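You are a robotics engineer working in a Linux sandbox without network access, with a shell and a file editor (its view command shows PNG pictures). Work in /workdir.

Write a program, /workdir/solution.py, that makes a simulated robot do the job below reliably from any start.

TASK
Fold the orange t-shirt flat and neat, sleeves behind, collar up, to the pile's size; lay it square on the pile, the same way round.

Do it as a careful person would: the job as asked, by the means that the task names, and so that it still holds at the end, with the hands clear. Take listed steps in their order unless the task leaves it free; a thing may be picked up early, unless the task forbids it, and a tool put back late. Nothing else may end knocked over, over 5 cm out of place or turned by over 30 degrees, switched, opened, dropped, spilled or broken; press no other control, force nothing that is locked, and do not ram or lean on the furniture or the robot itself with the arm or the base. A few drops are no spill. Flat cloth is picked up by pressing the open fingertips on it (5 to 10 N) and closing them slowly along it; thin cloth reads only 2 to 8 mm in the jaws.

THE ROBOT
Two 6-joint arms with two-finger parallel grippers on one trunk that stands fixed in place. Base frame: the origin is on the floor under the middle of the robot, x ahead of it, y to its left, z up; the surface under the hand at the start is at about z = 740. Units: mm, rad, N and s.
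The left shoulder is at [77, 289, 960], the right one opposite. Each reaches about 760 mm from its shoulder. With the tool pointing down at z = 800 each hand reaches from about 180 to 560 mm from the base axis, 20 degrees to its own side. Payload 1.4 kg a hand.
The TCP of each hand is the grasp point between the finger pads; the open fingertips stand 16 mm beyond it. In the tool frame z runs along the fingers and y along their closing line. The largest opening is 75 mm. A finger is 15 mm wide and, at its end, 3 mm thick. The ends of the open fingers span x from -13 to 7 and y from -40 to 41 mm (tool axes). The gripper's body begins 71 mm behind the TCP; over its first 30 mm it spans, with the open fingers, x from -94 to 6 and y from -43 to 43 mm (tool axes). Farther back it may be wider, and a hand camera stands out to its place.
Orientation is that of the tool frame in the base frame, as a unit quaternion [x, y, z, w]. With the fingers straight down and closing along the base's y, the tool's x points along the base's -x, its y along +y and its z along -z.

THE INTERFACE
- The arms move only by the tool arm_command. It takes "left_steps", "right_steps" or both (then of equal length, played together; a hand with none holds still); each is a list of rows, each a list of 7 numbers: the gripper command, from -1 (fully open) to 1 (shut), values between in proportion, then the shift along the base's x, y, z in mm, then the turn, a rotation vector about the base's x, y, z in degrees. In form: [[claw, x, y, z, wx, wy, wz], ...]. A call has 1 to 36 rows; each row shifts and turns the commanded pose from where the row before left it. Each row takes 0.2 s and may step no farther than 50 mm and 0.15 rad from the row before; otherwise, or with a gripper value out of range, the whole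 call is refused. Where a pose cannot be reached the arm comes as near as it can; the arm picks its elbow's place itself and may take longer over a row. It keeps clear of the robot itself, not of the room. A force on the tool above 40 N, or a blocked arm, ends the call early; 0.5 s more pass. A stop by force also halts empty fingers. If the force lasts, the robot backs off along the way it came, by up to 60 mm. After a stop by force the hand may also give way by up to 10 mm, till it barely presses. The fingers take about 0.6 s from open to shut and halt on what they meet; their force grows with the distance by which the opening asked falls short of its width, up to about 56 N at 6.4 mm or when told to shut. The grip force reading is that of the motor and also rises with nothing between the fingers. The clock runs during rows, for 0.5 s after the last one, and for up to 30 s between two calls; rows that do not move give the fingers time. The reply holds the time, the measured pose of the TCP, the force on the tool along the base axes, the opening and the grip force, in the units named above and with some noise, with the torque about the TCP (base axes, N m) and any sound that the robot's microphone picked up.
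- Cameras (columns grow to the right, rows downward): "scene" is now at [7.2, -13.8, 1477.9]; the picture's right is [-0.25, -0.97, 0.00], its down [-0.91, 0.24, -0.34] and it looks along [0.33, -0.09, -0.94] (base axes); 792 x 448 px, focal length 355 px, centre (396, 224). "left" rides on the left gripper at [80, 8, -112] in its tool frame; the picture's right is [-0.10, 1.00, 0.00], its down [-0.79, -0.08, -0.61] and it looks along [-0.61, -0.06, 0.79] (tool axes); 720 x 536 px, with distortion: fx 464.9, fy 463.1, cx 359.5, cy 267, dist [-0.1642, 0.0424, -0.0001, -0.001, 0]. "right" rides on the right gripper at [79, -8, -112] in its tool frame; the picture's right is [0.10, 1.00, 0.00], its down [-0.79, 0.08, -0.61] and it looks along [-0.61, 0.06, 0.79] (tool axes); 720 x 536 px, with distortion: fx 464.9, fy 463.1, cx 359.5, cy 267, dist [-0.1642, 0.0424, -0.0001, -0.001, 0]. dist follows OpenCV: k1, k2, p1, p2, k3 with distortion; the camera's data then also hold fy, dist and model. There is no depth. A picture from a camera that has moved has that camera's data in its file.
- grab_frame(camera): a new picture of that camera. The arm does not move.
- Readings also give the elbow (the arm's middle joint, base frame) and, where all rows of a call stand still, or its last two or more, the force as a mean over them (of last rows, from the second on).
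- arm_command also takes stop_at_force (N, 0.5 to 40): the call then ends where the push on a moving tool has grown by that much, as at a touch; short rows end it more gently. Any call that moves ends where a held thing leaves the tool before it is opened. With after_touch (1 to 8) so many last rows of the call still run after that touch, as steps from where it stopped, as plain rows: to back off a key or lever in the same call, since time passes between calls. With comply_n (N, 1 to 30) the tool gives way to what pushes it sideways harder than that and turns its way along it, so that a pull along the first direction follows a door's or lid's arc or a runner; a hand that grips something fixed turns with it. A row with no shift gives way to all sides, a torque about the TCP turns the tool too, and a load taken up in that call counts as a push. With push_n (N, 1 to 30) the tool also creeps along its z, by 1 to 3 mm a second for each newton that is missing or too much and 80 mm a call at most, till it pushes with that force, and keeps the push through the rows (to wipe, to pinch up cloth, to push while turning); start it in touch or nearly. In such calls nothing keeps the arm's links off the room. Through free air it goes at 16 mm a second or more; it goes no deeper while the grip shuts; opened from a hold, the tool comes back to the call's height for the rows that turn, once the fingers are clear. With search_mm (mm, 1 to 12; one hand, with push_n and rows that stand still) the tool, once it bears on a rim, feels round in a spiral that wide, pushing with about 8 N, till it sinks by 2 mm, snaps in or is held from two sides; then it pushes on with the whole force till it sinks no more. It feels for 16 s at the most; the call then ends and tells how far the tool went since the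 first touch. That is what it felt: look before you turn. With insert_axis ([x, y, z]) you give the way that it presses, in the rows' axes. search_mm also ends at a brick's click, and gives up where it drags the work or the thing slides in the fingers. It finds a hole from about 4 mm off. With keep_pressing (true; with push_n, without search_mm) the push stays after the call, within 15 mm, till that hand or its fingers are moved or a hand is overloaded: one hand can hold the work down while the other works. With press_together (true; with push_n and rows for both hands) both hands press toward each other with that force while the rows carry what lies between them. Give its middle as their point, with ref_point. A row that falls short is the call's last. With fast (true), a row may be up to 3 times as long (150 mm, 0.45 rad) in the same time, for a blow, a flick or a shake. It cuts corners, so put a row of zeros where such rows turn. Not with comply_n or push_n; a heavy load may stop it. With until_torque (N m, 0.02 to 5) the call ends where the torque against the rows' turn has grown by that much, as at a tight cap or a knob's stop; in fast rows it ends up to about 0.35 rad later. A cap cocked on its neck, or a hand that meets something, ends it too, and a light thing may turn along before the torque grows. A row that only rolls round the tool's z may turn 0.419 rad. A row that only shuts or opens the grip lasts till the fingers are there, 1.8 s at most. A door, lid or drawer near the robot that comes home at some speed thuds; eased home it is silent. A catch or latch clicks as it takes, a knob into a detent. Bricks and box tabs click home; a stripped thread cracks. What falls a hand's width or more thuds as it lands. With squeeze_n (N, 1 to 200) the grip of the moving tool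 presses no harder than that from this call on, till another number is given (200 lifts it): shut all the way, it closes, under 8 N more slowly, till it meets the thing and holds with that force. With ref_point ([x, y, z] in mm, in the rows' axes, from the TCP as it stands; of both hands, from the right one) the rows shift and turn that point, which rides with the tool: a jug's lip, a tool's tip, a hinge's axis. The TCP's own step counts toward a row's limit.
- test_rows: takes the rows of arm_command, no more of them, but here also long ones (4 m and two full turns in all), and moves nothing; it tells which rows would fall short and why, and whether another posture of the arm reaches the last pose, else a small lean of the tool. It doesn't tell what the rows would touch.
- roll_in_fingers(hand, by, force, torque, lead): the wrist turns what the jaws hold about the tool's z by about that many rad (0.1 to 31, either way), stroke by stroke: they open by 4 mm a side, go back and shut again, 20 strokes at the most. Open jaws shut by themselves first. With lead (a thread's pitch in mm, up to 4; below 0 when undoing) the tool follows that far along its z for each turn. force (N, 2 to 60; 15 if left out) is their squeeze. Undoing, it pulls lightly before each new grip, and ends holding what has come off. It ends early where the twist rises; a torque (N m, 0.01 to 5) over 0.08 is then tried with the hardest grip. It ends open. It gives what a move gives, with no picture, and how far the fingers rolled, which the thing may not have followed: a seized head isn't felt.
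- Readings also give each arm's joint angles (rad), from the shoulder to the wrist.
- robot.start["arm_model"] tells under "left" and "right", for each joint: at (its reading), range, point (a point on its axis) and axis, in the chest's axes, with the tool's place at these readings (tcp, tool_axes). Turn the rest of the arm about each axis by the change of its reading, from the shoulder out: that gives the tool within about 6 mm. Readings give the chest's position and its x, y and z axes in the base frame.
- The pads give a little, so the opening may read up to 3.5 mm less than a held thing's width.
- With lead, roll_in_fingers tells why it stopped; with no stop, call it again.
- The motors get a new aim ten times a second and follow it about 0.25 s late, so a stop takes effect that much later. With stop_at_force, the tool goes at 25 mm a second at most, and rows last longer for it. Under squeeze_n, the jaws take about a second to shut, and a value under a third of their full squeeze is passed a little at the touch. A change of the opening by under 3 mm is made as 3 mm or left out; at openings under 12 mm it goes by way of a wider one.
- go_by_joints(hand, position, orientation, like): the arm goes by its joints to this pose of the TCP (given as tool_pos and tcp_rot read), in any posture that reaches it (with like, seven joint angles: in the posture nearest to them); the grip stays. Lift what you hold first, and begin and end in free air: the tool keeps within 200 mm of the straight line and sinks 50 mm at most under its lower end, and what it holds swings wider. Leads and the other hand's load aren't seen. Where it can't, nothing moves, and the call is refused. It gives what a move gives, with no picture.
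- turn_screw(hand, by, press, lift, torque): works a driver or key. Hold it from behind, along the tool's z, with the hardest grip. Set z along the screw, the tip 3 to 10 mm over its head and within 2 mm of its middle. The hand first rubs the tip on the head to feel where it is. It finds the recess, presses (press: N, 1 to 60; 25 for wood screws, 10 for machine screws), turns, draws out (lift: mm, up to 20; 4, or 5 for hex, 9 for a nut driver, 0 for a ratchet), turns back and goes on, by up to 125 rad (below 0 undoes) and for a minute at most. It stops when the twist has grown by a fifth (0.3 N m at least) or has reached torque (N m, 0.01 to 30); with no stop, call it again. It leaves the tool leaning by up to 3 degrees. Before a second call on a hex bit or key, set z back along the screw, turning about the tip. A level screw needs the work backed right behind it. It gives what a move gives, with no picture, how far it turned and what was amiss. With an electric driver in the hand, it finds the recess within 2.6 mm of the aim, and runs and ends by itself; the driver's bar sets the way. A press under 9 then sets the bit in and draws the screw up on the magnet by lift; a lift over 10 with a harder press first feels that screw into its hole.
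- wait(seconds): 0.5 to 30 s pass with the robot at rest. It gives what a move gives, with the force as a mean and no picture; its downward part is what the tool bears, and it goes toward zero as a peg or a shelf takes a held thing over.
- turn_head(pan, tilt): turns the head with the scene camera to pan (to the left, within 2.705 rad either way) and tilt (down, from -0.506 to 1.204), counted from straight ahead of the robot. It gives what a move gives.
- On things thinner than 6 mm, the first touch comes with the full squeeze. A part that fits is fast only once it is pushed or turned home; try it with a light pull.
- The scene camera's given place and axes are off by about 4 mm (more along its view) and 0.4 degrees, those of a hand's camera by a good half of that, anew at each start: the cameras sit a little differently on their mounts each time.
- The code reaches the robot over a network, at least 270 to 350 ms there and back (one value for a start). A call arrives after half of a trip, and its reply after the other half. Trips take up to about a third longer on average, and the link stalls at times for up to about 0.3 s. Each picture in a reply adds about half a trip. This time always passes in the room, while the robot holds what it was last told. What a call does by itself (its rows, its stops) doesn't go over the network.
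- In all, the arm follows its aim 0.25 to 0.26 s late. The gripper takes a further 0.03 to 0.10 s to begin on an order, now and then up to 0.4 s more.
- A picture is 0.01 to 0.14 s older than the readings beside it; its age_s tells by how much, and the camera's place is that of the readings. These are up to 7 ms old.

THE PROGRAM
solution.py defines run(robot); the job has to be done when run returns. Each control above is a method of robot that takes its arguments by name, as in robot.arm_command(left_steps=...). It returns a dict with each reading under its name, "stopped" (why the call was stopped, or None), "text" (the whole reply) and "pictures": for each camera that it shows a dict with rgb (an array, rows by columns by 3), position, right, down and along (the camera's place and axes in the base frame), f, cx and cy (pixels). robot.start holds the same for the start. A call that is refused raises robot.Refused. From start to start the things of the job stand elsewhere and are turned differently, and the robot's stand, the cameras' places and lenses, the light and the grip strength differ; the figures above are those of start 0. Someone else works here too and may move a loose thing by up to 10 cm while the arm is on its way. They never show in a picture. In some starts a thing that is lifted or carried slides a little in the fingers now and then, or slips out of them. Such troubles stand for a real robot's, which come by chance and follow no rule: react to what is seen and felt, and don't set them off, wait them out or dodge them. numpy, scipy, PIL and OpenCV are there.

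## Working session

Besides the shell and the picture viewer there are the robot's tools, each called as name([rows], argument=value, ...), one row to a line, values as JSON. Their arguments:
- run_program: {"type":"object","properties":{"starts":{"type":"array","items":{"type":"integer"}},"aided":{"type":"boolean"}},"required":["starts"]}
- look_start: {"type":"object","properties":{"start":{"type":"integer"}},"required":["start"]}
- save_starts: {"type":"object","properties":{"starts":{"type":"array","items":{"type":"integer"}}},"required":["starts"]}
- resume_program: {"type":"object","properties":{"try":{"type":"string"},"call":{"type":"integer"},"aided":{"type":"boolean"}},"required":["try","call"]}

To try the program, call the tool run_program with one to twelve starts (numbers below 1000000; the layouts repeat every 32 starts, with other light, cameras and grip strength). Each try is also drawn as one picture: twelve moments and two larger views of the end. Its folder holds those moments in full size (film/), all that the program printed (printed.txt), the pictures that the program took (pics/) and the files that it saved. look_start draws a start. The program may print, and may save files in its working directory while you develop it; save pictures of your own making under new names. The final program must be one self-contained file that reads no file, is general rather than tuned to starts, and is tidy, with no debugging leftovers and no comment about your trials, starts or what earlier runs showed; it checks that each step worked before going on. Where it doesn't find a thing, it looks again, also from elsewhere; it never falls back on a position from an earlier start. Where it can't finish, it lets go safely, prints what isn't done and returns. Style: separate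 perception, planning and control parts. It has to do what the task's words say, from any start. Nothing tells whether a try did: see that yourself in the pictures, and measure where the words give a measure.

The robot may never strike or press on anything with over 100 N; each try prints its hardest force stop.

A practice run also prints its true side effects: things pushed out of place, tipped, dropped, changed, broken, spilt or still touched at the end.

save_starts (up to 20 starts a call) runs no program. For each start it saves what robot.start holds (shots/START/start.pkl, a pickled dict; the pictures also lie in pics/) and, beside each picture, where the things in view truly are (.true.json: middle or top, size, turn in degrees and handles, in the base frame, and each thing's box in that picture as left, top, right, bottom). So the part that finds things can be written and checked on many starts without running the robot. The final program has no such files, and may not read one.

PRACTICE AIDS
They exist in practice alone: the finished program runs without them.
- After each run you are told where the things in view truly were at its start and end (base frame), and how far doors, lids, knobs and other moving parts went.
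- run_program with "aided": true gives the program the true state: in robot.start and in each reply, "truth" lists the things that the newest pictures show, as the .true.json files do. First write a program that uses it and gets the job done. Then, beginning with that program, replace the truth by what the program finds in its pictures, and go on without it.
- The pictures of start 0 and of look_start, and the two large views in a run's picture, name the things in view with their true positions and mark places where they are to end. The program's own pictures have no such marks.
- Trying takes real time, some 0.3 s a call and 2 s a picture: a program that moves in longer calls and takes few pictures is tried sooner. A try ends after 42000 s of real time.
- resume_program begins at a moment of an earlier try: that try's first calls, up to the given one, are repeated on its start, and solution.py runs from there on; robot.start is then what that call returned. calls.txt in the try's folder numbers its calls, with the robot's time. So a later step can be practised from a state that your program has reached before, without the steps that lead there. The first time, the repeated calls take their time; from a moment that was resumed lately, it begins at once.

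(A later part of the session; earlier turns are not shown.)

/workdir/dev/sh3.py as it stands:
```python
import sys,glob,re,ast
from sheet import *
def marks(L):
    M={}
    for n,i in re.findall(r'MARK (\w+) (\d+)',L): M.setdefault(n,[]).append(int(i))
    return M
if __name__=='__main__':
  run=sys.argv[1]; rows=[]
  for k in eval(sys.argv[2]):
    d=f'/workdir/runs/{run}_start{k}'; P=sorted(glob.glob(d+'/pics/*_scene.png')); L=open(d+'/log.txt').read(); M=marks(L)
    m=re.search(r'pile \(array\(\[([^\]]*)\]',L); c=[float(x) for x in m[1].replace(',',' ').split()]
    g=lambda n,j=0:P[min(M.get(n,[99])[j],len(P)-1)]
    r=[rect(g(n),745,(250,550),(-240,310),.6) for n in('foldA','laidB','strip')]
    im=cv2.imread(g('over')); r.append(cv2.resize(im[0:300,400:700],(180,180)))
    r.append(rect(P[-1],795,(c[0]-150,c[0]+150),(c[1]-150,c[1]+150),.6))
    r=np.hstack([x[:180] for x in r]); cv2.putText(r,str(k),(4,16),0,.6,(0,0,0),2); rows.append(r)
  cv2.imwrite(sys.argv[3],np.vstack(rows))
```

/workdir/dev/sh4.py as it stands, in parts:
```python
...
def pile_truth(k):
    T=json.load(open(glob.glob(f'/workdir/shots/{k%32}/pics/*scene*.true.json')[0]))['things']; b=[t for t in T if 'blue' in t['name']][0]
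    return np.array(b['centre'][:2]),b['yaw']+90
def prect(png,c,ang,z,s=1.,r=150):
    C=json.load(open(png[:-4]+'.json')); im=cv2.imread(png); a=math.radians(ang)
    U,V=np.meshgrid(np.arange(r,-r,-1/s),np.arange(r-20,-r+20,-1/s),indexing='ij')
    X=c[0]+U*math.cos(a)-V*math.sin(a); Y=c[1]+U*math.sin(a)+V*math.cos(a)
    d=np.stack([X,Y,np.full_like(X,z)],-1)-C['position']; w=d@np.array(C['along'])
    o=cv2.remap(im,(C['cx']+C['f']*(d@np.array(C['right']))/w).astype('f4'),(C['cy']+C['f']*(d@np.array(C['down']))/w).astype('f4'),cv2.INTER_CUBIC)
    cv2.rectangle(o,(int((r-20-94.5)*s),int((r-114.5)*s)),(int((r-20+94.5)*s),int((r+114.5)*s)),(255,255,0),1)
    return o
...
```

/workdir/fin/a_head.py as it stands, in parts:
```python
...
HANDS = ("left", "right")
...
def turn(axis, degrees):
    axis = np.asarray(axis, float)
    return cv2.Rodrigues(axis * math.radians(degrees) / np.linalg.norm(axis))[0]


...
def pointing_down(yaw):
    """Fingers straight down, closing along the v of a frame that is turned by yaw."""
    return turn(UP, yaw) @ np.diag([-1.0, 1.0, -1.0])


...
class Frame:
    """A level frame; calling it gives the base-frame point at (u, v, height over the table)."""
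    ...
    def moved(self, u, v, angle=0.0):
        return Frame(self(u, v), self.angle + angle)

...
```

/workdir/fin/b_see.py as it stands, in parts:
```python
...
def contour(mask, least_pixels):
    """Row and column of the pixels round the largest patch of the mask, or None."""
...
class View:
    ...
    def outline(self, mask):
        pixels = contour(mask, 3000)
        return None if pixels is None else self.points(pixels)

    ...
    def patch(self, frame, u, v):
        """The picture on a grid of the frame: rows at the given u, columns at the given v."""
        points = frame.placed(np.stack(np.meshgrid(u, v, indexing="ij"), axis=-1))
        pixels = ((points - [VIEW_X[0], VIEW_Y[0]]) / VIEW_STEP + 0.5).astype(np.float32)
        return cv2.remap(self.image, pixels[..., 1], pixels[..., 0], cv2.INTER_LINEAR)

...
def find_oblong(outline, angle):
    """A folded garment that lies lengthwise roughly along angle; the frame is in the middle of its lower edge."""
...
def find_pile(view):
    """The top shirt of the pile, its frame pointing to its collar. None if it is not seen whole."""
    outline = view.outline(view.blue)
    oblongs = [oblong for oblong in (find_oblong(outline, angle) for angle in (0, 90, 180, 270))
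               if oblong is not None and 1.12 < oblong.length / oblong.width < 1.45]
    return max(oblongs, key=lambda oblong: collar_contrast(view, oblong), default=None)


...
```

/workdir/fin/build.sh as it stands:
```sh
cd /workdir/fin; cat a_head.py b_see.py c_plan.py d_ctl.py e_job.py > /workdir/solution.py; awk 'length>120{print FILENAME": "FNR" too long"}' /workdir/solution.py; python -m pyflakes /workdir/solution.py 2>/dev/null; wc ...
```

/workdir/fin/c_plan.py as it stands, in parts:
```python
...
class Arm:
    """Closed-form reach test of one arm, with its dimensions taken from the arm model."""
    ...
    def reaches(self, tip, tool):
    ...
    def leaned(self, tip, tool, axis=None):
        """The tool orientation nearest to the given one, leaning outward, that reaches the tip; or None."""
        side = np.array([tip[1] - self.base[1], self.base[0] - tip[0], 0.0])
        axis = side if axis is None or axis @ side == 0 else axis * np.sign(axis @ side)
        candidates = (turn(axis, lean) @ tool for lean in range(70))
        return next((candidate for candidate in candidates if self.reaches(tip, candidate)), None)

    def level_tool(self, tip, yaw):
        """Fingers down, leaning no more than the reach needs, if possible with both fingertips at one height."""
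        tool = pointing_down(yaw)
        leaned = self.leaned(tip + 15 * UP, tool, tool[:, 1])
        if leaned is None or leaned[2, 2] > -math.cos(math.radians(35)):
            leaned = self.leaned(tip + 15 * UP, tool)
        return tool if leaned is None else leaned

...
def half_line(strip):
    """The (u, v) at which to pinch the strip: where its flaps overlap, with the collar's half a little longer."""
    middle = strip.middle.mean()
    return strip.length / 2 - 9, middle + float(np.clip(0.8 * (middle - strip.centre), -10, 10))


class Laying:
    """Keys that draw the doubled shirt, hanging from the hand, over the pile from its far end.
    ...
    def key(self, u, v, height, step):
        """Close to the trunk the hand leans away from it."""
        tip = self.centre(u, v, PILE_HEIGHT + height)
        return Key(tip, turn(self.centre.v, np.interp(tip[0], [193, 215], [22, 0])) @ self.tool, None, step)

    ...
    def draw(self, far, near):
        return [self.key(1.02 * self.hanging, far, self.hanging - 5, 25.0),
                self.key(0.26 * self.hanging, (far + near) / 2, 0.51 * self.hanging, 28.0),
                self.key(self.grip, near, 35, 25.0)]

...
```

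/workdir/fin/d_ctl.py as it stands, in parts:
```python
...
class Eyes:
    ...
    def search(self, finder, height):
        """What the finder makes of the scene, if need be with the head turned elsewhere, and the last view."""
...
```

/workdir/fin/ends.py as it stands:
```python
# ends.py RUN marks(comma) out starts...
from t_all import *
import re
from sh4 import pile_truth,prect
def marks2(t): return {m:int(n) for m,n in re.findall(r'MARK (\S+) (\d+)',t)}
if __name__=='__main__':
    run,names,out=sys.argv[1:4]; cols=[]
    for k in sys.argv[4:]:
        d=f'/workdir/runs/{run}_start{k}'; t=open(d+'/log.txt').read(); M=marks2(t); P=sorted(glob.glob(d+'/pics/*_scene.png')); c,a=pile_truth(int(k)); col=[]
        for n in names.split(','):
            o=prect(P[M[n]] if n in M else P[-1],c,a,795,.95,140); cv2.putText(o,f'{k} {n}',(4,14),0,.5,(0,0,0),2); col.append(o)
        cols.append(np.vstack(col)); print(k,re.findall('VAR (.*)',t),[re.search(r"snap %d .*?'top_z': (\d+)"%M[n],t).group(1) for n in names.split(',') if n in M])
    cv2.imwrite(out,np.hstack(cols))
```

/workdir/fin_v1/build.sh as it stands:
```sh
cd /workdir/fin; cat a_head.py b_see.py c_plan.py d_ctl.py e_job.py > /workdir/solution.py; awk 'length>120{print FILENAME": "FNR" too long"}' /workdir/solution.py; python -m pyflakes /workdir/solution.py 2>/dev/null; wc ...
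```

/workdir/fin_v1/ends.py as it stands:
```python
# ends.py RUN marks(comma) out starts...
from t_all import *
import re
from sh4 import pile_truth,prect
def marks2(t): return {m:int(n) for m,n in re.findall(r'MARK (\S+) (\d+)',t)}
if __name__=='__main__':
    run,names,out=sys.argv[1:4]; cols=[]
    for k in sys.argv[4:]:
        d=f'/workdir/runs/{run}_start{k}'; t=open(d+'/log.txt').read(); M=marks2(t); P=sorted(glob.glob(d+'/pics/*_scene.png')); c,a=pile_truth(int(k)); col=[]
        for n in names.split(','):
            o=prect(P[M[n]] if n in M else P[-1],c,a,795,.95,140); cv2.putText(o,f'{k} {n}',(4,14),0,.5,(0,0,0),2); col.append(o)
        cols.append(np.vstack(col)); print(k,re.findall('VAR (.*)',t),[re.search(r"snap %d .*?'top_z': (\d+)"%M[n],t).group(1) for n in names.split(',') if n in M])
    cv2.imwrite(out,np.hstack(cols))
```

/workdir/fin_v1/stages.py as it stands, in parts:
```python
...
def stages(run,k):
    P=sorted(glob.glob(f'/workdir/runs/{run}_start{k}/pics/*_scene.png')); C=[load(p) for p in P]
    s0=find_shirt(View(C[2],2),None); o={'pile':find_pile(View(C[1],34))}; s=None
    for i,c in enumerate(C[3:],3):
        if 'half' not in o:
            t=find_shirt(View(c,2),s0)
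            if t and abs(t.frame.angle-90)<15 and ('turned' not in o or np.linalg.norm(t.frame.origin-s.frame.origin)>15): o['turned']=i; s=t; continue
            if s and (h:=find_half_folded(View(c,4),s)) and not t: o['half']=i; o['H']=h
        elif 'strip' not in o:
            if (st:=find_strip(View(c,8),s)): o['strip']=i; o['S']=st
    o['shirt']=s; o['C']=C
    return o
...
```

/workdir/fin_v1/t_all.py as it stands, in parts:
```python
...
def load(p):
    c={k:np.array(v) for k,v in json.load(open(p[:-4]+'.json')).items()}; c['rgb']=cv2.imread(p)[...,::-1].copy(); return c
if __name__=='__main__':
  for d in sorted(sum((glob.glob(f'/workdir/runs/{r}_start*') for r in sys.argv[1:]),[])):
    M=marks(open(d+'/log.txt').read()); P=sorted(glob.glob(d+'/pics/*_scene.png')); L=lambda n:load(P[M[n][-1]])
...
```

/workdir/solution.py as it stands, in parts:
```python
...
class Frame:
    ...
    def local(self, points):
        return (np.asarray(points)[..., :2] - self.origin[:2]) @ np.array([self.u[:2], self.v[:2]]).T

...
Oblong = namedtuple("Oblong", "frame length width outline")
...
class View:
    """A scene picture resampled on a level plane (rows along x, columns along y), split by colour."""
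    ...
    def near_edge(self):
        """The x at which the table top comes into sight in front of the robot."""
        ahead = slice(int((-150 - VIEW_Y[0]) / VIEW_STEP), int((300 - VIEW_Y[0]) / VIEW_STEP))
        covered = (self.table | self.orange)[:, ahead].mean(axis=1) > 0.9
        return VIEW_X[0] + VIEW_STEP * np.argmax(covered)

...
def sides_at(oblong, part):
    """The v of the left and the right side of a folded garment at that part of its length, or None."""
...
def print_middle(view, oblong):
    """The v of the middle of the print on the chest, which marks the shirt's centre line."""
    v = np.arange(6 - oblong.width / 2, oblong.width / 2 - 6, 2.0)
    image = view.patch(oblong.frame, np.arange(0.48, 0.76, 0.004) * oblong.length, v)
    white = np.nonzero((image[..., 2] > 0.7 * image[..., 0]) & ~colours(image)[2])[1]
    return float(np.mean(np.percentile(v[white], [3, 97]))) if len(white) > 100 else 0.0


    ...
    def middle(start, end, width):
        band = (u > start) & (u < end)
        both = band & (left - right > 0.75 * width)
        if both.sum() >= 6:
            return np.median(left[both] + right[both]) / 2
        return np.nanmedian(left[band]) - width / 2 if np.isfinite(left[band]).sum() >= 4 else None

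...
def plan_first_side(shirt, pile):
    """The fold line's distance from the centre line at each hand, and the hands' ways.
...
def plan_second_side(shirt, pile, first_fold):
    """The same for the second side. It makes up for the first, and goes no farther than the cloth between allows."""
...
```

View /tmp/a.png

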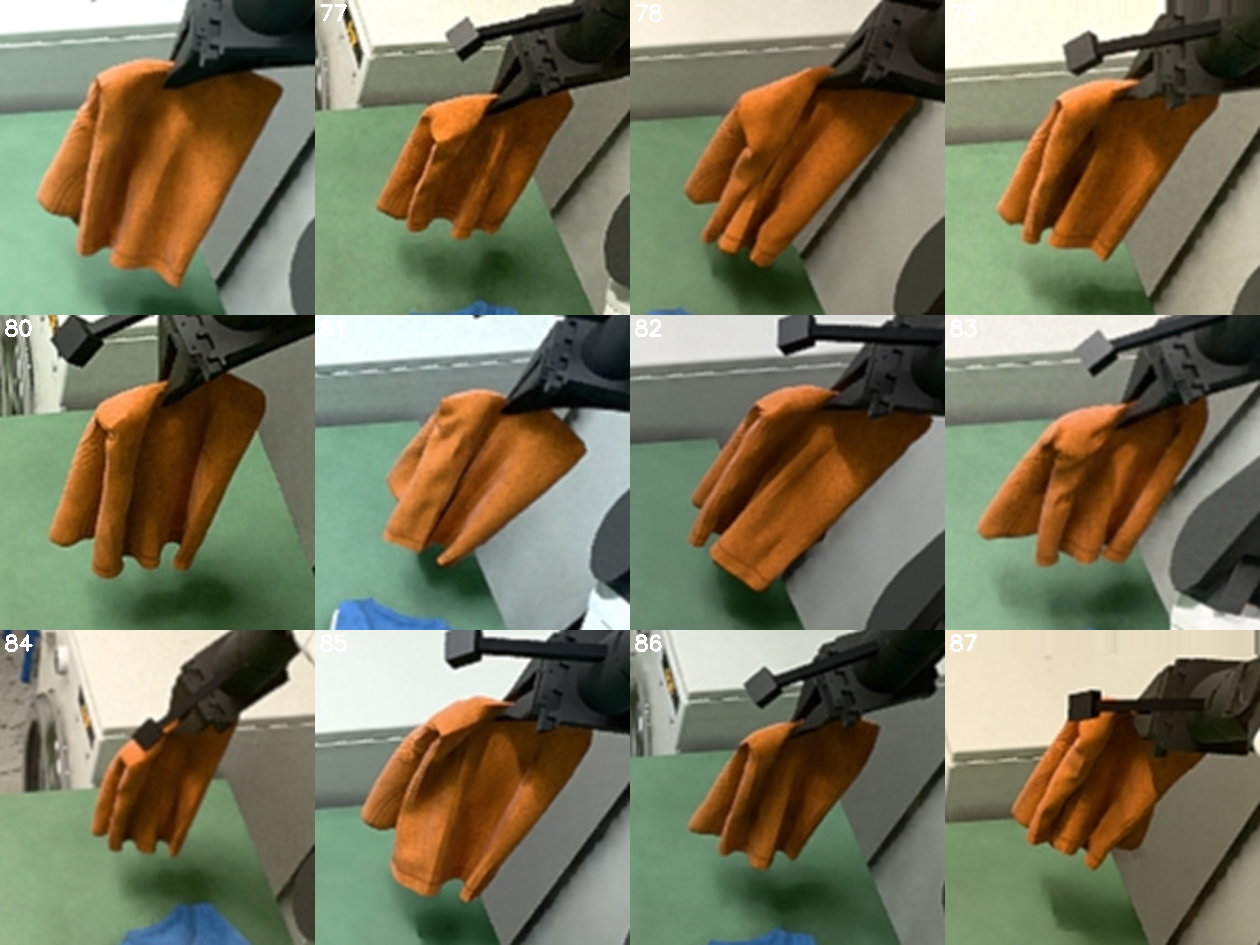

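```bash
cd /workdir/fin; cp /workdir/solution.py /workdir/solution_onehand.py; mkdir -p /workdir/fin_v2 && cp *.py build.sh /workdir/fin_v2/; cat ../dev/kin.py; cat ../dev/fake.py; ls ../runs/024_start79/film; python - <<'EOF'
import pickle,numpy as np,glob,json
s=pickle.load(open('/workdir/shots/0/start.pkl','rb'))
for k,v in s['arm_model']['left'].items(): print(k,v)
from t_all import *
for k in range(32):
    s=pickle.load(open(f'/workdir/shots/{k}/start.pkl','rb'))
    T=json.load(open(glob.glob(f'/workdir/shots/{k}/pics/*scene*.true.json')[0]))['things']; b=[t for t in T if 'blue' in t['name']][0]
    print(k,b['centre'][:2],b['yaw']+90,'edge',View(s['pictures']['scene'],2).near_edge(),[t['name'] for t in T if 'shirt' not in t['name']],end=' | ')
EOF
```

```text
import numpy as np, pickle
from scipy.spatial.transform import Rotation as Rot
class Arm:
    def __init__(s, m, chest):
        k=[0,1,3,4,5,6]
        s.q0=np.array(m['at'])[k]; r=np.array(m['range'])[k]; s.lo,s.hi=r[:,0],r[:,1]
        s.p=np.array(m['point'])[k]+chest; a=np.array(m['axis'])[k]; s.a=a/np.linalg.norm(a,axis=1)[:,None]
        s.tcp=np.array(m['tcp'])+chest; s.R=Rot.from_matrix(np.array(m['tool_axes']).T).as_matrix()
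    def fk(s,q):
        R=np.eye(3); t=np.zeros(3); P=[];A=[]
        for i in range(6):
            p=R@s.p[i]+t; a=R@s.a[i]; P.append(p);A.append(a)
            x,y,z=a; K=np.array([[0,-z,y],[z,0,-x],[-y,x,0]]); d=q[i]-s.q0[i]
            D=np.eye(3)+np.sin(d)*K+(1-np.cos(d))*K@K
            R=D@R; t=D@(t-p)+p
        return R@s.tcp+t, R@s.R, np.array(P), np.array(A)
    def ik(s,pos,Rm,q=None,it=60):
        q=s.q0.copy() if q is None else q.copy()
        for _ in range(it):
            p,R,P,A=s.fk(q)
            e=np.r_[pos-p,200*Rot.from_matrix(Rm@R.T).as_rotvec()]
            if np.linalg.norm(e)<0.3: break
            J=np.vstack([np.cross(A,p-P).T,200*A.T])
            dq=np.linalg.solve(J.T@J+100*np.eye(6),J.T@e)
            dq*=min(1,0.4/np.abs(dq).max())
            q=np.clip(q+dq,s.lo,s.hi)
        return q,np.linalg.norm(e)
def load(s=0):
    d=pickle.load(open(f'/workdir/shots/{s}/start.pkl','rb'))
    return {h:Arm(d['arm_model'][h],np.array(d['chest position'])) for h in('left','right')}
DOWN=np.diag([-1.,1,-1])
if __name__=='__main__':
    A=load()['right']
    print(A.fk(np.array([0,0.3,1.5,1.3,np.pi/2,0]))[2])
    for z in (755,800,900,1000):
      for tilt in (-20,0,15,30,45,60,75,90):
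        R=Rot.from_euler('y',-tilt,degrees=True).as_matrix()@DOWN
        ok=[r for r in range(50,850,10) if A.ik(np.array([60.+r,-300,z]),R)[1]<1]
        print(z,tilt,ok and (min(ok),max(ok)))
# kinematic stand-in for the robot: checks row limits and reach
import sys,pickle,json,glob,numpy as np,cv2
from scipy.spatial.transform import Rotation as Rot
sys.path.insert(0,'/workdir/dev')
import kin
class Fake:
    class Refused(Exception): pass
    def __init__(s,n,pic=None):
        s.start=pickle.load(open(f'/workdir/shots/{n}/start.pkl','rb')); s.start['truth']=json.load(open(f'/workdir/shots/{n}/pics/000_scene.true.json'))['things']
        s.st=dict(s.start); s.st['stopped']=None; s.arms=kin.load(n); s.q={h:s.arms[h].q0 for h in s.arms}; s.n=n; s.pic=pic
    def arm_command(s,left_steps=None,right_steps=None,**kw):
        s.st=dict(s.st)
        for h,rr in(('left',left_steps),('right',right_steps)):
            if rr is None: continue
            assert 1<=len(rr)<=36; n=len(rr)
            p=np.array(s.st[h+'_tool_pos']);R=Rot.from_quat(s.st[h+'_tcp_rot'])
            for r in rr:
                assert -1<=r[0]<=1 and np.linalg.norm(r[1:4])<=50.0001 and np.radians(np.linalg.norm(r[4:]))<=.15,r
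                p=p+r[1:4];R=Rot.from_rotvec(np.radians(r[4:]))*R
                s.q[h],e=s.arms[h].ik(p,R.as_matrix(),s.q[h])
                c=p+R.apply([80,0,-112])
                if c[2]<775: print('camera low',s.n,'t=%.1f'%s.st['time'],h,c.round())
                if e>2: print('!!! unreachable',s.n,'t=%.1f'%s.st['time'],h,p.round(),round(e))
            s.st[h+'_tool_pos']=list(p);s.st[h+'_tcp_rot']=list(R.as_quat()); s.st[h+'_width']=max(8,(1-rr[-1][0])*37.5)
        s.st['time']+=.2*n+.8
        return s.st
    def grab_frame(s,camera):
        s.st['time']+=.45; s.st=dict(s.st)
        d=s.pic or f'/workdir/shots/{s.n}/pics/000_scene'; c={k:np.array(v) for k,v in json.load(open(d+'.json')).items()}; c['rgb']=cv2.imread(d+'.png')[...,::-1].copy()
        s.st['pictures']={'scene':c,'right':c,'left':c}; return s.st
    def turn_head(s,**k): return s.st
    def wait(s,**k): return s.st
if __name__=='__main__':
    sys.path.insert(0,'/workdir'); import solution as S
    for n in sys.argv[1:]:
        f=Fake(int(n)); T=f.start['truth']; o=[t for t in T if 'orange' in t['name']][0]; b=[t for t in T if 'orange' not in t['name']][0]
        c=np.array(o['own_corners'])[:,:2]; hem=c[:2].mean(0); d=np.array(o['neck'][:2])-hem
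        S.Job.see_pile=lambda s,p:S.Oblong(S.Frame(b['centre'],b['yaw']+90).moved(-114,0),229,189,0,0)
        S.Job.see_shirt=lambda s,v:S.Shirt(S.Frame(hem,np.degrees(np.arctan2(d[1],d[0]))),442,332,None)
        S.View.near_edge=lambda s:max(190,hem[0]-75); S.Eyes.calibrate=lambda s,p:True
        if hasattr(S,'JOB'): S.JOB.clear()
        S.log('== start',n); S.run(f); print(n,'time',round(f.st['time']))
00_0s.png
01_16s.png
02_26s.png
03_44s.png
04_61s.png
05_69s.png
06_83s.png
07_104s.png
08_116s.png
09_133s.png
10_150s.png
11_168s.png
at [0.59498, 0.3639, 0.0, 1.49854, 1.27008, 1.56102, 0.58957]
range [[-2.58309, 3.01942], [-1.53589, 2.05949], [0.0, 0.0], [0.03491, 3.05433], [-1.53589, 1.53589], [0.03491, 3.10669], [-2.05949, 2.05949]]
point [[60.0, 300.0, -40.9], [76.5, 288.8, 0.0], [76.5, 288.8, 0.0], [154.4, 236.1, 246.7], [363.0, 94.9, 233.7], [396.2, 72.4, 160.1], [363.6, 94.1, 124.4]]
axis [[0.0, 0.0, -1.0], [0.5605, 0.8281, 0.0], [0.0, 0.0, 0.0], [0.5605, 0.8281, 0.0], [0.5605, 0.8281, 0.0], [0.8281, -0.5605, 0.009], [-0.002, 0.0131, 0.9999]]
slides [False, False, False, False, False, False, False]
tcp [319.9, 92.6, -6.6]
tool_axes [[-1.0, 0.0055, -0.0021], [0.0055, 0.9999, -0.0131], [0.002, -0.0131, -0.9999]]
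0 [303.0, -463.0] 0.0 edge 202.0 [] | 1 [368.0, -380.0] -1.0 edge 200.0 [] | 2 [395.0, -276.0] 15.0 edge 184.0 [] | 3 [407.0, -243.0] -9.0 edge 232.0 [] | 4 [435.0, -399.0] -3.0 edge 190.0 [] | 5 [482.0, -393.0] -17.0 edge 194.0 [] | 6 [299.0, -353.0] -4.0 edge 182.0 [] | 7 [515.0, -362.0] -8.0 edge 236.0 [] | 8 [443.0, -500.0] -23.0 edge 192.0 [] | 9 [343.0, -400.0] -30.0 edge 194.0 [] | 10 [342.0, -426.0] 8.0 edge 192.0 [] | 11 [503.0, -341.0] 13.0 edge 290.0 [] | 12 [363.0, -308.0] -12.0 edge 184.0 [] | 13 [293.0, -383.0] 5.0 edge 198.0 [] | 14 [390.0, -400.0] -25.0 edge 192.0 [] | 15 [437.0, -388.0] -6.0 edge 234.0 [] | 16 [321.0, -301.0] 12.0 edge 236.0 [] | 17 [331.0, -351.0] -26.0 edge 204.0 [] | 18 [405.0, -476.0] -23.0 edge 200.0 [] | 19 [302.0, -484.0] 9.0 edge 188.0 [] | 20 [411.0, -372.0] 24.0 edge 190.0 [] | 21 [414.0, -378.0] -13.0 edge 192.0 [] | 22 [321.0, -323.0] 6.0 edge 192.0 [] | 23 [519.0, -370.0] -13.0 edge 242.0 [] | 24 [413.0, -346.0] -4.0 edge 190.0 [] | 25 [324.0, -404.0] -17.0 edge 186.0 [] | 26 [390.0, -316.0] 14.0 edge 194.0 [] | 27 [394.0, -336.0] -4.0 edge 242.0 [] | 28 [447.0, -328.0] 9.0 edge 236.0 [] | 29 [373.0, -344.0] -8.0 edge 198.0 [] | 30 [341.0, -361.0] -4.0 edge 194.0 [] | 31 [403.0, -401.0] 15.0 edge 192.0 [] | 
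```

View /workdir/runs/024_start79/film.png

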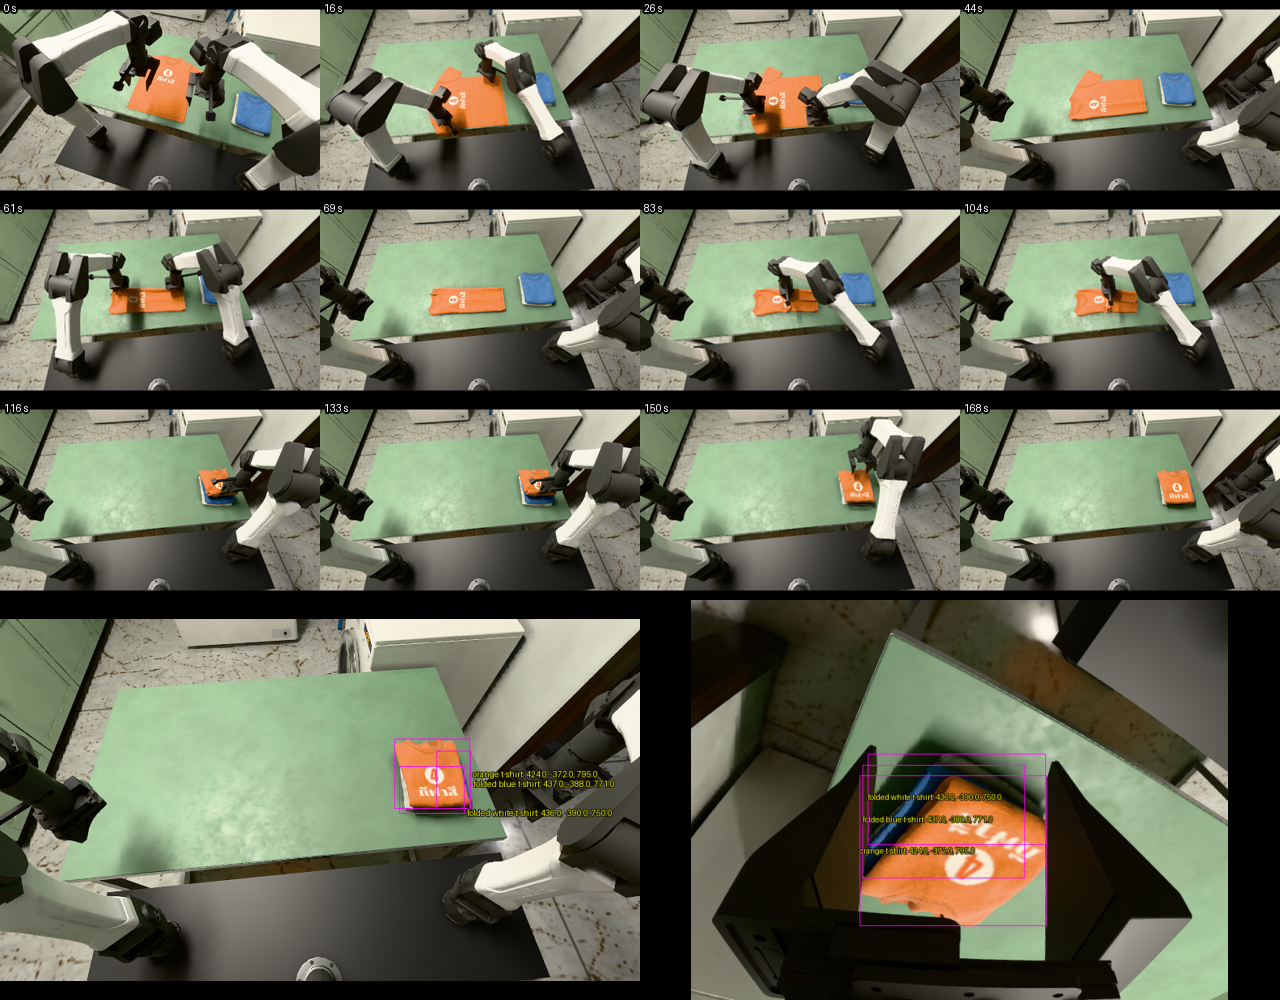

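```bash
cd /workdir/fin; cat > r1.py <<'EOF'
from t_all import *
import pickle
s=pickle.load(open('/workdir/shots/0/start.pkl','rb')); ch=np.array(s['chest position']); A={h:Arm(s['arm_model'][h],ch) for h in HANDS}
def tool(f,lean): return turn(f.u,-lean)@pointing_down(f.angle-90)   # lean>0: wrist toward +v
if __name__=='__main__':
    print(A['right'].wrist,A['right'].upper,A['right'].fore,A['right'].link,A['right'].pitch_limit,tool(Frame((0,0),0),30)[:,2])
    print('right hand: max y of strip middle, by middle x (columns 370..490) ')
    for th in (94,75,60,45):
        for lean in (0,-10,-20):
            o=[]
            for x in (370,400,430,460,490):
                ys=[y for y in range(-200,300,5) if all(A['right'].reaches((f:=Frame((x,y),th))(0,-62,h),tool(f,lean)) for h in (-20,40))]
                o.append(max(ys,default=None))
            print(th,lean,o)
    print('left hand over the pile: least lean about u / total radial lean, tip at z=1010, 900, 805')
    for y in (-100,-150,-200,-250,-300):
        o=''
        for x in (250,350,450,500,550,600):
            o+=' | '
            for z in (270,160,65):
                f=Frame((x,y),0); t=A['left'].leaned(f(0,0,z),tool(f,40)); o+='%4s'%('-' if t is None else round(math.degrees(math.acos(-t[2,2]))))
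        print(y,o)
EOF
python r1.py
```

```text
[ -44.   -0. -166.] 264.0235027417067 252.15939403480493 74.01186010438613 1.45589 [ 0. -0. -1.]
right hand: max y of strip middle, by middle x (columns 370..490) 
94 0 [0, -45, -105, -200, None]
94 -10 [-70, -140, None, None, None]
94 -20 [None, None, None, None, None]
75 0 [35, -10, -65, -150, None]
75 -10 [-15, -80, -200, None, None]
75 -20 [-95, None, None, None, None]
60 0 [75, 35, -20, -90, None]
60 -10 [45, -10, -90, None, None]
60 -20 [0, -85, None, None, None]
45 0 [115, 80, 35, -25, -120]
45 -10 [110, 65, 5, -85, None]
45 -20 [100, 40, -45, None, None]
left hand over the pile: least lean about u / total radial lean, tip at z=1010, 900, 805
-100  |   40  40  40 |   40  40  40 |   45  40  40 |   51  43  40 |   58  50  46 |   65  58  55
-150  |   40  40  40 |   40  40  40 |   50  42  40 |   57  48  44 |   64  55  52 |   71  64  62
-200  |   40  40  40 |   45  40  40 |   56  47  43 |   62  55  50 |   70  63  60 |   81  73  73
-250  |   44  40  40 |   52  43  40 |   64  55  51 |   71  63  59 |   80  73  72 |    -   -   -
-300  |   53  43  40 |   60  52  47 |   73  65  62 |   82  74  74 |    -   -   - |    -   -   -
```

```bash
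cd /workdir/fin; cat > r2.py <<'EOF'
from r1 import *
from stages import stages
R=A['right']
print('least outward lean of the right hand, yaw -90; rows z, columns x at y=-380')
for z in (1040,1000,960,920,880,840):
    print(z,[ (lambda t:None if t is None else round(math.degrees(math.acos(-t[2,2]))))(R.leaned(np.array([x,-380.,z]),pointing_down(-90))) for x in range(250,760,50)])
print('most inward lean')
for z in (1000,960,920,880,840,800):
    print(z,[max([l for l in range(-60,60) if R.reaches(np.array([x,-300.,z]),turn([0,1,0],l)@pointing_down(-90))],default=None) for x in range(250,760,50)])
def emblem(view,o):
    u,v=np.arange(0.22*o.length,0.72*o.length,1.0),np.arange(-55.0,56.0,1.0)
    image=view.patch(o.frame,u,v); r,g,b=cv2.split(image); ratio=b/(r+1)
    px=contour(ratio>np.percentile(ratio,[40,95]).mean(),400)
    return 0 if px is None else np.ptp(px[:,1])
from ends import marks2
rows=[]
for d in sorted(sum((glob.glob(f'/workdir/runs/{r}_start*') for r in ('022','023','024')),[])):
    P=sorted(glob.glob(d+'/pics/*_scene.png')); run,k=d[14:17],d.split('start')[1]
    if len(P)<14: continue
    o=stages(run,k); C=o['C']; st=o['S']; pile=o['pile']; u,v=half_line(st); hang=st.length-u-33
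    t0=R.level_tool(st.frame(u,0,2),st.frame.angle-90); c=pile.frame.moved(pile.length/2,0); L=Laying(R,c,t0,hang); key=L.draw(0,0)[0]; t=R.leaned(key.tip,key.tool)
    n=t[:,1]; tilt=math.degrees(math.asin(n[2]))
    i=marks2(open(d+'/log.txt').read())['e0'] if run=='023' else -1
    if run=='024':
        i=next(j for j in range(o['strip']+5,len(C)) if (w:=View(C[j],62)) and (pk:=find_oblong(w.outline(w.orange),c.angle)) and pk.length>200 and cv2.contourArea(pk.outline.astype('f4'))>0.9*cv2.contourArea(cv2.convexHull(pk.outline.astype('f4'))))
    w=View(C[i],62); pk=find_oblong(w.outline(w.orange),c.angle)
    rows.append((emblem(w,pk),f"{run}:{k} pile {c.origin[:2]} a {c.angle:.0f} tilt {tilt:.0f} pick lean {math.degrees(math.acos(-t0[2,2])):.0f} mid {np.ptp(st.middle):.0f} chest {np.ptp(st.chest):.0f} c {st.chest.mean():.0f} print {st.centre:.0f} pinch {v:.0f} draws {i%len(C)-o['strip']-5}"))
for r in sorted(rows): print(*r)
EOF
python r2.py
```

```text
least outward lean of the right hand, yaw -90; rows z, columns x at y=-380
1040 [13, 10, 10, 11, 13, 17, 23, 32, 41, 50, 61]
1000 [2, 1, 1, 4, 7, 11, 17, 27, 36, 46, 57]
960 [0, 0, 0, 0, 0, 5, 12, 22, 32, 42, 53]
920 [0, 0, 0, 0, 0, 0, 8, 18, 28, 39, 50]
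880 [0, 0, 0, 0, 0, 0, 4, 15, 25, 36, 48]
840 [0, 0, 0, 0, 0, 0, 1, 12, 23, 34, 46]
most inward lean
1000 [-4, -1, -1, -2, -5, -9, -15, -24, -34, -44, -55]
960 [9, 9, 8, 5, 1, -4, -9, -20, -29, -40, -51]
920 [22, 20, 16, 12, 7, 2, -5, -15, -26, -36, -48]
880 [34, 29, 24, 18, 12, 6, -1, -12, -23, -34, -46]
840 [44, 37, 30, 24, 17, 10, 2, -9, -20, -31, -44]
800 [52, 43, 36, 29, 21, 14, 4, -7, -18, -30, -43]
28 024:81 pile [ 335. -359.] a -25 tilt 9 pick lean 0 mid 164 chest 169 c 0 print -17 pinch 11 draws 3
43 024:78 pile [ 387. -397.] a -24 tilt 20 pick lean 0 mid 158 chest 171 c 2 print -5 pinch 4 draws 2
45 023:70 pile [ 294. -351.] a -3 tilt 4 pick lean 0 mid 152 chest 166 c 0 print -3 pinch 4 draws 2
46 022:67 pile [ 397. -243.] a -8 tilt 21 pick lean 20 mid 148 chest 165 c -0 print -4 pinch 5 draws 2
47 022:71 pile [ 505. -365.] a -8 tilt 42 pick lean 0 mid 154 chest 169 c 2 print -5 pinch 3 draws 1
47 023:30 pile [ 334. -355.] a -3 tilt 10 pick lean 0 mid 155 chest 166 c 0 print -11 pinch 10 draws 2
48 024:82 pile [ 411. -473.] a -22 tilt 32 pick lean 0 mid 158 chest 169 c 3 print -7 pinch 6 draws 2
48 024:86 pile [ 315. -329.] a 7 tilt 6 pick lean 3 mid 161 chest 165 c 0 print -10 pinch 9 draws 2
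49 024:79 pile [ 432. -387.] a -5 tilt 29 pick lean 0 mid 162 chest 172 c 1 print -3 pinch 4 draws 3
51 024:85 pile [ 411. -385.] a -13 tilt 25 pick lean 0 mid 157 chest 174 c 2 print -5 pinch 3 draws 2
52 022:69 pile [ 470. -394.] a -16 tilt 36 pick lean 0 mid 153 chest 163 c 0 print -5 pinch 6 draws 1
52 023:66 pile [ 385. -274.] a 16 tilt 17 pick lean 22 mid 162 chest 176 c 3 print -7 pinch 5 draws 3
53 023:41 pile [ 337. -390.] a -28 tilt 10 pick lean 0 mid 150 chest 169 c -1 print -1 pinch 3 draws 1
54 023:28 pile [ 438. -332.] a 9 tilt 29 pick lean 0 mid 155 chest 169 c -0 print -13 pinch 10 draws 3
54 023:71 pile [ 505. -365.] a -8 tilt 42 pick lean 0 mid 161 chest 170 c 1 print -9 pinch 8 draws 2
54 024:76 pile [ 357. -308.] a -11 tilt 12 pick lean 5 mid 155 chest 172 c 1 print -5 pinch 5 draws 1
55 024:80 pile [ 315. -302.] a 13 tilt 7 pick lean 7 mid 155 chest 164 c 1 print -6 pinch 5 draws 1
55 024:87 pile [ 501. -368.] a -12 tilt 42 pick lean 0 mid 160 chest 176 c 4 print -4 pinch 2 draws 3
56 022:73 pile [ 336. -398.] a -29 tilt 12 pick lean 0 mid 155 chest 184 c 3 print 0 pinch -0 draws 2
57 022:72 pile [ 435. -497.] a -22 tilt 37 pick lean 0 mid 160 chest 173 c -1 print -5 pinch 6 draws 3
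57 024:77 pile [ 289. -375.] a 5 tilt 5 pick lean 0 mid 164 chest 164 c 2 print -7 pinch 6 draws 1
58 023:67 pile [ 397. -243.] a -8 tilt 21 pick lean 19 mid 153 chest 172 c 1 print -3 pinch 3 draws 3
58 023:68 pile [ 427. -408.] a -2 tilt 30 pick lean 0 mid 155 chest 170 c 2 print -8 pinch 6 draws 3
58 023:75 pile [ 500. -345.] a 13 tilt 38 pick lean 9 mid 157 chest 173 c -2 print 9 pinch -6 draws 1
59 024:84 pile [ 410. -365.] a 24 tilt 20 pick lean 2 mid 166 chest 175 c -0 print -3 pinch 5 draws 0
60 022:65 pile [ 370. -384.] a -1 tilt 18 pick lean 0 mid 153 chest 174 c -1 print 1 pinch 1 draws 1
60 023:64 pile [ 304. -471.] a 1 tilt 11 pick lean 0 mid 159 chest 181 c 2 print 6 pinch -4 draws 2
60 023:65 pile [ 370. -384.] a -1 tilt 18 pick lean 0 mid 151 chest 178 c 0 print 2 pinch -2 draws 1
61 024:83 pile [ 302. -481.] a 9 tilt 9 pick lean 0 mid 160 chest 178 c 2 print -3 pinch 2 draws 2
63 022:75 pile [ 500. -345.] a 13 tilt 38 pick lean 10 mid 158 chest 173 c -1 print 4 pinch -4 draws 2
63 023:74 pile [ 340. -432.] a 8 tilt 15 pick lean 0 mid 153 chest 175 c 1 print -5 pinch 5 draws 2
```

```bash
cd /workdir/fin; cat > r3.py <<'EOF'
from r1 import *
from stages import stages
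import solution as S
rows=[]
for d in sorted(sum((glob.glob(f'/workdir/runs/{r}_start*') for r in sys.argv[1:]),[])):
    P=sorted(glob.glob(d+'/pics/*_scene.png')); run,k=d[14:17],d.split('start')[1]
    if len(P)<14: continue
    S.FLAP_OVERLAP=9. if run>='024' else 14.
    o=stages(run,k); C=o['C']; st=o['S']; pile=o['pile']; s=o['shirt']; h=o['H']; L=s.length
    p0=print_middle(View(C[o['turned']],2),Oblong(s.frame,L,170,None)); p1=print_middle(View(C[o['half']],4),Oblong(h.frame,L,150,None))
    l1,_=plan_first_side(s,pile); l2,_=plan_second_side(s,pile,h.fold)
    at=lambda l,p:np.interp(p,[.06,.905],[l['right'],l['left']])
    A1=np.polyval(h.fold,np.array([.905,.06])*L)
    own=st.frame.local(st.outline); hem=sides_at(st,.15)
    r=[p0,p1,st.centre,A1[0]-l1['left'],A1[1]-l1['right'],np.polyval(h.fold,.48*L),st.middle[0]-st.centre+p0,np.ptp(st.middle)-np.polyval(h.fold,.48*L)-at(l2,.48),np.ptp(st.chest)-np.polyval(h.fold,.84*L)-at(l2,.84),np.ptp(hem)-np.polyval(h.fold,.15*L)-at(l2,.15),np.ptp(hem),np.ptp(st.middle),np.ptp(st.chest),s.width,pile.width,pile.length]
    rows.append(r); print(run,k,np.array(r))
np.set_printoptions(precision=1)
print('p0 p1 pstrip eA_sh eA_hem Amid Amid_strip eB_mid eB_chest eB_hem Whem Wmid Wchest shirtW pileW pileL'); print(np.mean(rows,0)); print(np.std(rows,0))
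EOF
python r3.py 022 023 024
```

```text
022 65 [  0.  -6.   1. -10.   3.  74.  77.   0.   4.   3. 139. 153. 174. 332. 173. 218.]
022 67 [  4.  -1.  -4.   2.   0.  79.  83.  -5.  -5.  -1. 136. 148. 165. 334. 173. 216.]
022 69 [  2.  -5.  -5.  -1.  -4.  75.  85.   1.  -6.  13. 149. 153. 163. 332. 172. 218.]
022 71 [ -2.  -9.  -5.  -2.  -7.  73.  80.   3.   0.  16. 150. 154. 169. 330. 172. 217.]
022 72 [  1.  -8.  -5.  -5.  -1.  74.  87.   9.   3.  19. 152. 160. 173. 329. 173. 218.]
022 73 [  1.  -6.   0. -11.   2.  74.  78.   2.  12.   1. 137. 155. 184. 334. 174. 220.]
022 75 [  0.  -7.   4. -18.  -3.  68.  75.   7.   9.   8. 147. 158. 173. 335. 171. 216.]
023 28 [  0.  -6. -13.  -4.  14.  82.  91.   2.   2.   6. 145. 155. 169. 328. 169. 214.]
023 30 [  1.  -6. -11.   2.  -1.  77.  90.   4.   0.   8. 146. 155. 166. 330. 168. 212.]
023 41 [  0.  -6.  -1.  -8.   5.  74.  77.   1.   2.   4. 136. 150. 169. 325. 169. 213.]
023 64 [  0.  -6.   6.  -7.  -5.  72.  74.   5.  11.  13. 151. 159. 181. 335. 172. 216.]
023 65 [  0.  -8.   2. -11.  -8.  68.  73.  -0.   8.   7. 141. 151. 178. 333. 173. 217.]
023 66 [  0.  -5.  -7.  -4.   2.  76.  87.   9.   9.  10. 150. 162. 176. 334. 170. 215.]
023 67 [  4.  -6.  -3.  -2.  -4.  74.  84.   0.   1.   2. 138. 153. 172. 333. 173. 216.]
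023 68 [  2. -13.  -8.   2.  -4.  77.  87.   3.   1.   8. 146. 155. 170. 333. 171. 215.]
023 70 [  1.  -4.  -3.   0.  -8.  73.  82.   4.   2.   8. 143. 152. 166. 327. 166. 211.]
023 71 [ -2.  -7.  -9.  -2.   6.  79.  88.  10.   1.  11. 146. 161. 170. 331. 172. 217.]
023 74 [  1.  -5.  -5.  -7.   9.  80.  83.  -2.   4.   4. 144. 153. 175. 337. 173. 218.]
023 75 [ 22.  14.   9.  10.   8.  82.  92.  10.  -2.  24. 146. 157. 173. 315. 171. 216.]
024 76 [ -1.  -7.  -5.  -3.  -3.  77.  83.  -1.   1.   1. 144. 155. 172. 330. 174. 217.]
024 77 [  2.  -7.  -7.   1.  -7.  77.  91.   8.  -1.  22. 169. 164. 164. 330. 168. 212.]
024 78 [  2.  -6.  -5. -11.  11.  80.  86.  -0.   2.   8. 157. 158. 171. 334. 171. 217.]
024 79 [ -1.  -6.  -3.  -7.  -3.  76.  83.   4.   5.   9. 159. 162. 172. 334. 169. 214.]
024 80 [  0.  -4.  -6.  -3.  10.  83.  84.  -2.  -5.  10. 155. 155. 164. 331. 171. 215.]
024 81 [  0. -13. -17.  -6.   7.  81. 100.   7.  -5.  21. 163. 164. 169. 333. 176. 221.]
024 82 [  3.  -6.  -7.   4. -12.  77.  89.   1.  -3.  14. 158. 158. 169. 337. 174. 223.]
024 83 [  0.  -5.  -3.  -9.   6.  79.  83.   3.   8.  10. 156. 160. 178. 332. 172. 216.]
024 84 [ -1.  -6.  -3.  -2.  -5.  76.  86.   8.   9.  10. 160. 166. 175. 332. 168. 212.]
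024 85 [  0.  -7.  -5. -10.   4.  76.  83.   2.   4.  10. 152. 157. 174. 329. 173. 218.]
024 86 [  2.  -5. -10.  -3.   6.  81.  93.   6.  -3.   8. 152. 161. 165. 329. 170. 215.]
024 87 [ 14.  -9.  -4.  -2.   1.  79.  97.   4.  10.  10. 158. 160. 176. 331. 168. 212.]
p0 p1 pstrip eA_sh eA_hem Amid Amid_strip eB_mid eB_chest eB_hem Whem Wmid Wchest shirtW pileW pileL
[  1.8  -5.8  -4.3  -4.2   0.6  76.5  84.9   3.4   2.6   9.7 149.1 156.9 171.4 331.3 171.2 216.1]
[4.6 4.3 5.2 5.5 6.3 3.7 6.3 3.7 5.  6.  8.2 4.3 5.  4.  2.2 2.7]
```

```bash
cd /workdir/fin; cat > r4.py <<'EOF'
from t_all import *
from sh4 import pile_truth,prect
ims=[]
for k in (76,77,79,82):
    P=sorted(glob.glob(f'/workdir/runs/024_start{k}/pics/*_scene.png')); c,a=pile_truth(k); ims.append(prect(P[1],c,a,774,1.2))
top=np.hstack(ims)
R=[]
for k in range(76,88):
    P=sorted(glob.glob(f'/workdir/runs/024_start{k}/pics/*_scene.png')); c,a=pile_truth(k); F=Frame(c,a); o=''
    for h in (21,28,34,42):
        v=View(load(P[1]),h); p=find_pile(v); q=F.local(p.outline); r=np.r_[q.min(0),q.max(0),p.width,p.length,F.local(p.frame(p.length/2,0))]; R.append(r)
R=np.array(R).reshape(12,4,-1); np.set_printoptions(precision=1); print(R.mean(0)); print(R.std(0))
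cv2.imwrite('/tmp/a.png',top)
EOF
python r4.py
```

```text
[[-108.2  -94.9  113.6   87.   174.4  220.1    3.8   -5.6]
 [-110.8  -90.8  108.8   89.2  172.6  217.9    0.1   -2.5]
 [-113.   -87.4  104.7   91.   171.1  216.    -3.1    0.2]
 [-116.   -82.9   99.4   93.8  169.2  213.7   -7.3    3.8]]
[[5.  4.5 7.6 4.1 2.5 3.4 6.1 4. ]
 [4.9 4.9 7.2 4.  2.5 3.3 5.9 4.3]
 [5.1 5.3 7.2 4.5 2.5 3.3 6.  4.7]
 [5.8 6.  7.1 4.9 2.4 3.  6.3 5.4]]
```

View /tmp/a.png

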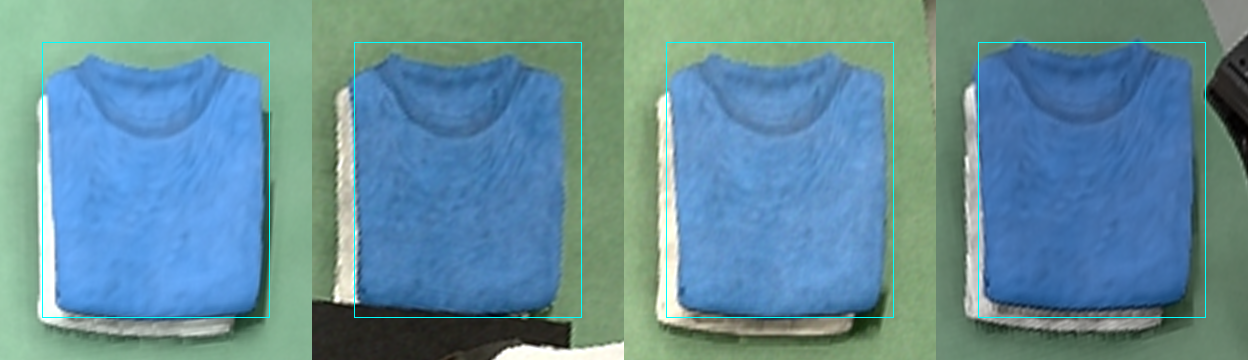

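```bash
cd /workdir/fin; cat > r5.py <<'EOF'
from ends import *
from stages import stages
import ast
R=[]
for k in (67,75,65,71,64,66,68,70,74,41,30,28):
    d=f'/workdir/runs/023_start{k}'; t=open(d+'/log.txt').read(); M=marks2(t); o=stages('023',k); st=o['S']
    def T(n): return ast.literal_eval(re.search(r"snap %d \S+ (.*)"%n,t).group(1))[0]
    a=T(o['strip']); q=st.frame.local(np.array(a['corners'])); far=q[np.argsort(q[:,0])[2:]]; near=q[np.argsort(q[:,0])[:2]]; n=st.frame.local(np.array(a['neck'])); oc=st.frame.local(np.array(a['own_corners']))
    c,an=pile_truth(k); F=Frame(c,an); b=T(M['e0']); q2=F.local(np.array(b['corners'])); far2=q2[np.argsort(q2[:,0])[2:]]; near2=q2[np.argsort(q2[:,0])[:2]]; n2=F.local(np.array(b['neck']))
    r=[st.centre,n[1]-far[:,1].mean(),np.ptp(far[:,1]),np.ptp(near[:,1]),oc[0,1]-near[:,1].mean(),oc[1,1]-near[:,1].mean(),oc[2,1]-far[:,1].mean(),oc[3,1]-far[:,1].mean(),a['top_z'],a['neck'][2],n2[1]-far2[:,1].mean(),far2[:,1].mean(),near2[:,1].mean(),half_line(st)[1]]
    print(k,np.array(r)); R.append(r)
np.set_printoptions(precision=1); print('print neck-far Wfar Whem hemL hemR slvR slvL top neckz | neck-far far near pinch'); print(np.mean(R,0)); print(np.std(R,0))
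EOF
python r5.py
```

```text
67 [ -3.  -3. 173. 134. -23.  12.  35. -65. 766. 742. -11.   9.   3.   3.]
75 [  9.  27. 155. 138. -21.   1.  26.  22. 767. 742.  12.  -3.  14.  -6.]
65 [  2.   2. 182. 131. -15.  -1.  50. -69. 764. 742.   4.   2.  -9.  -2.]
71 [ -9.  -6. 161. 140.  -5.  14.  39. -58. 767. 742. -14.   1.   7.   8.]
64 [  6.  -2. 170. 143. -20.   2.  41. -77. 767. 742.   3.   6.   7.  -4.]
66 [ -7.   0. 174. 141.  -7.  12.  23. -67. 767. 742.   4.   4.  11.   5.]
68 [ -8. -16. 162. 132. -15.   7.  26. -64. 766. 742. -24.   9.   1.   6.]
70 [ -3. -18. 142. 132.  -3.   2.  26. -79. 771. 742.  -8.  -7. -10.   4.]
74 [ -5.  -0. 170. 133. -10.  22.  24. -76. 765. 742.  -5.   3. -11.   5.]
41 [ -1.   2. 166. 132. -21.  11.  39. -73. 767. 742.  -2.   4.   2.   3.]
30 [-11. -14. 163. 144.  -7.   8.  26. -63. 767. 742. -15.   8.  -6.  10.]
28 [-13.  -7. 161. 139.   1.  19.  36. -61. 767. 742. -13.   5.   7.  10.]
print neck-far Wfar Whem hemL hemR slvR slvL top neckz | neck-far far near pinch
[ -3.7  -2.9 164.9 136.5 -12.1   9.   32.7 -61.  766.8 742.   -5.6   3.5   1.4   3.6]
[ 6.5 11.2  9.9  4.6  7.7  7.   8.1 25.8  1.6  0.   9.7  4.6  8.2  5. ]
```

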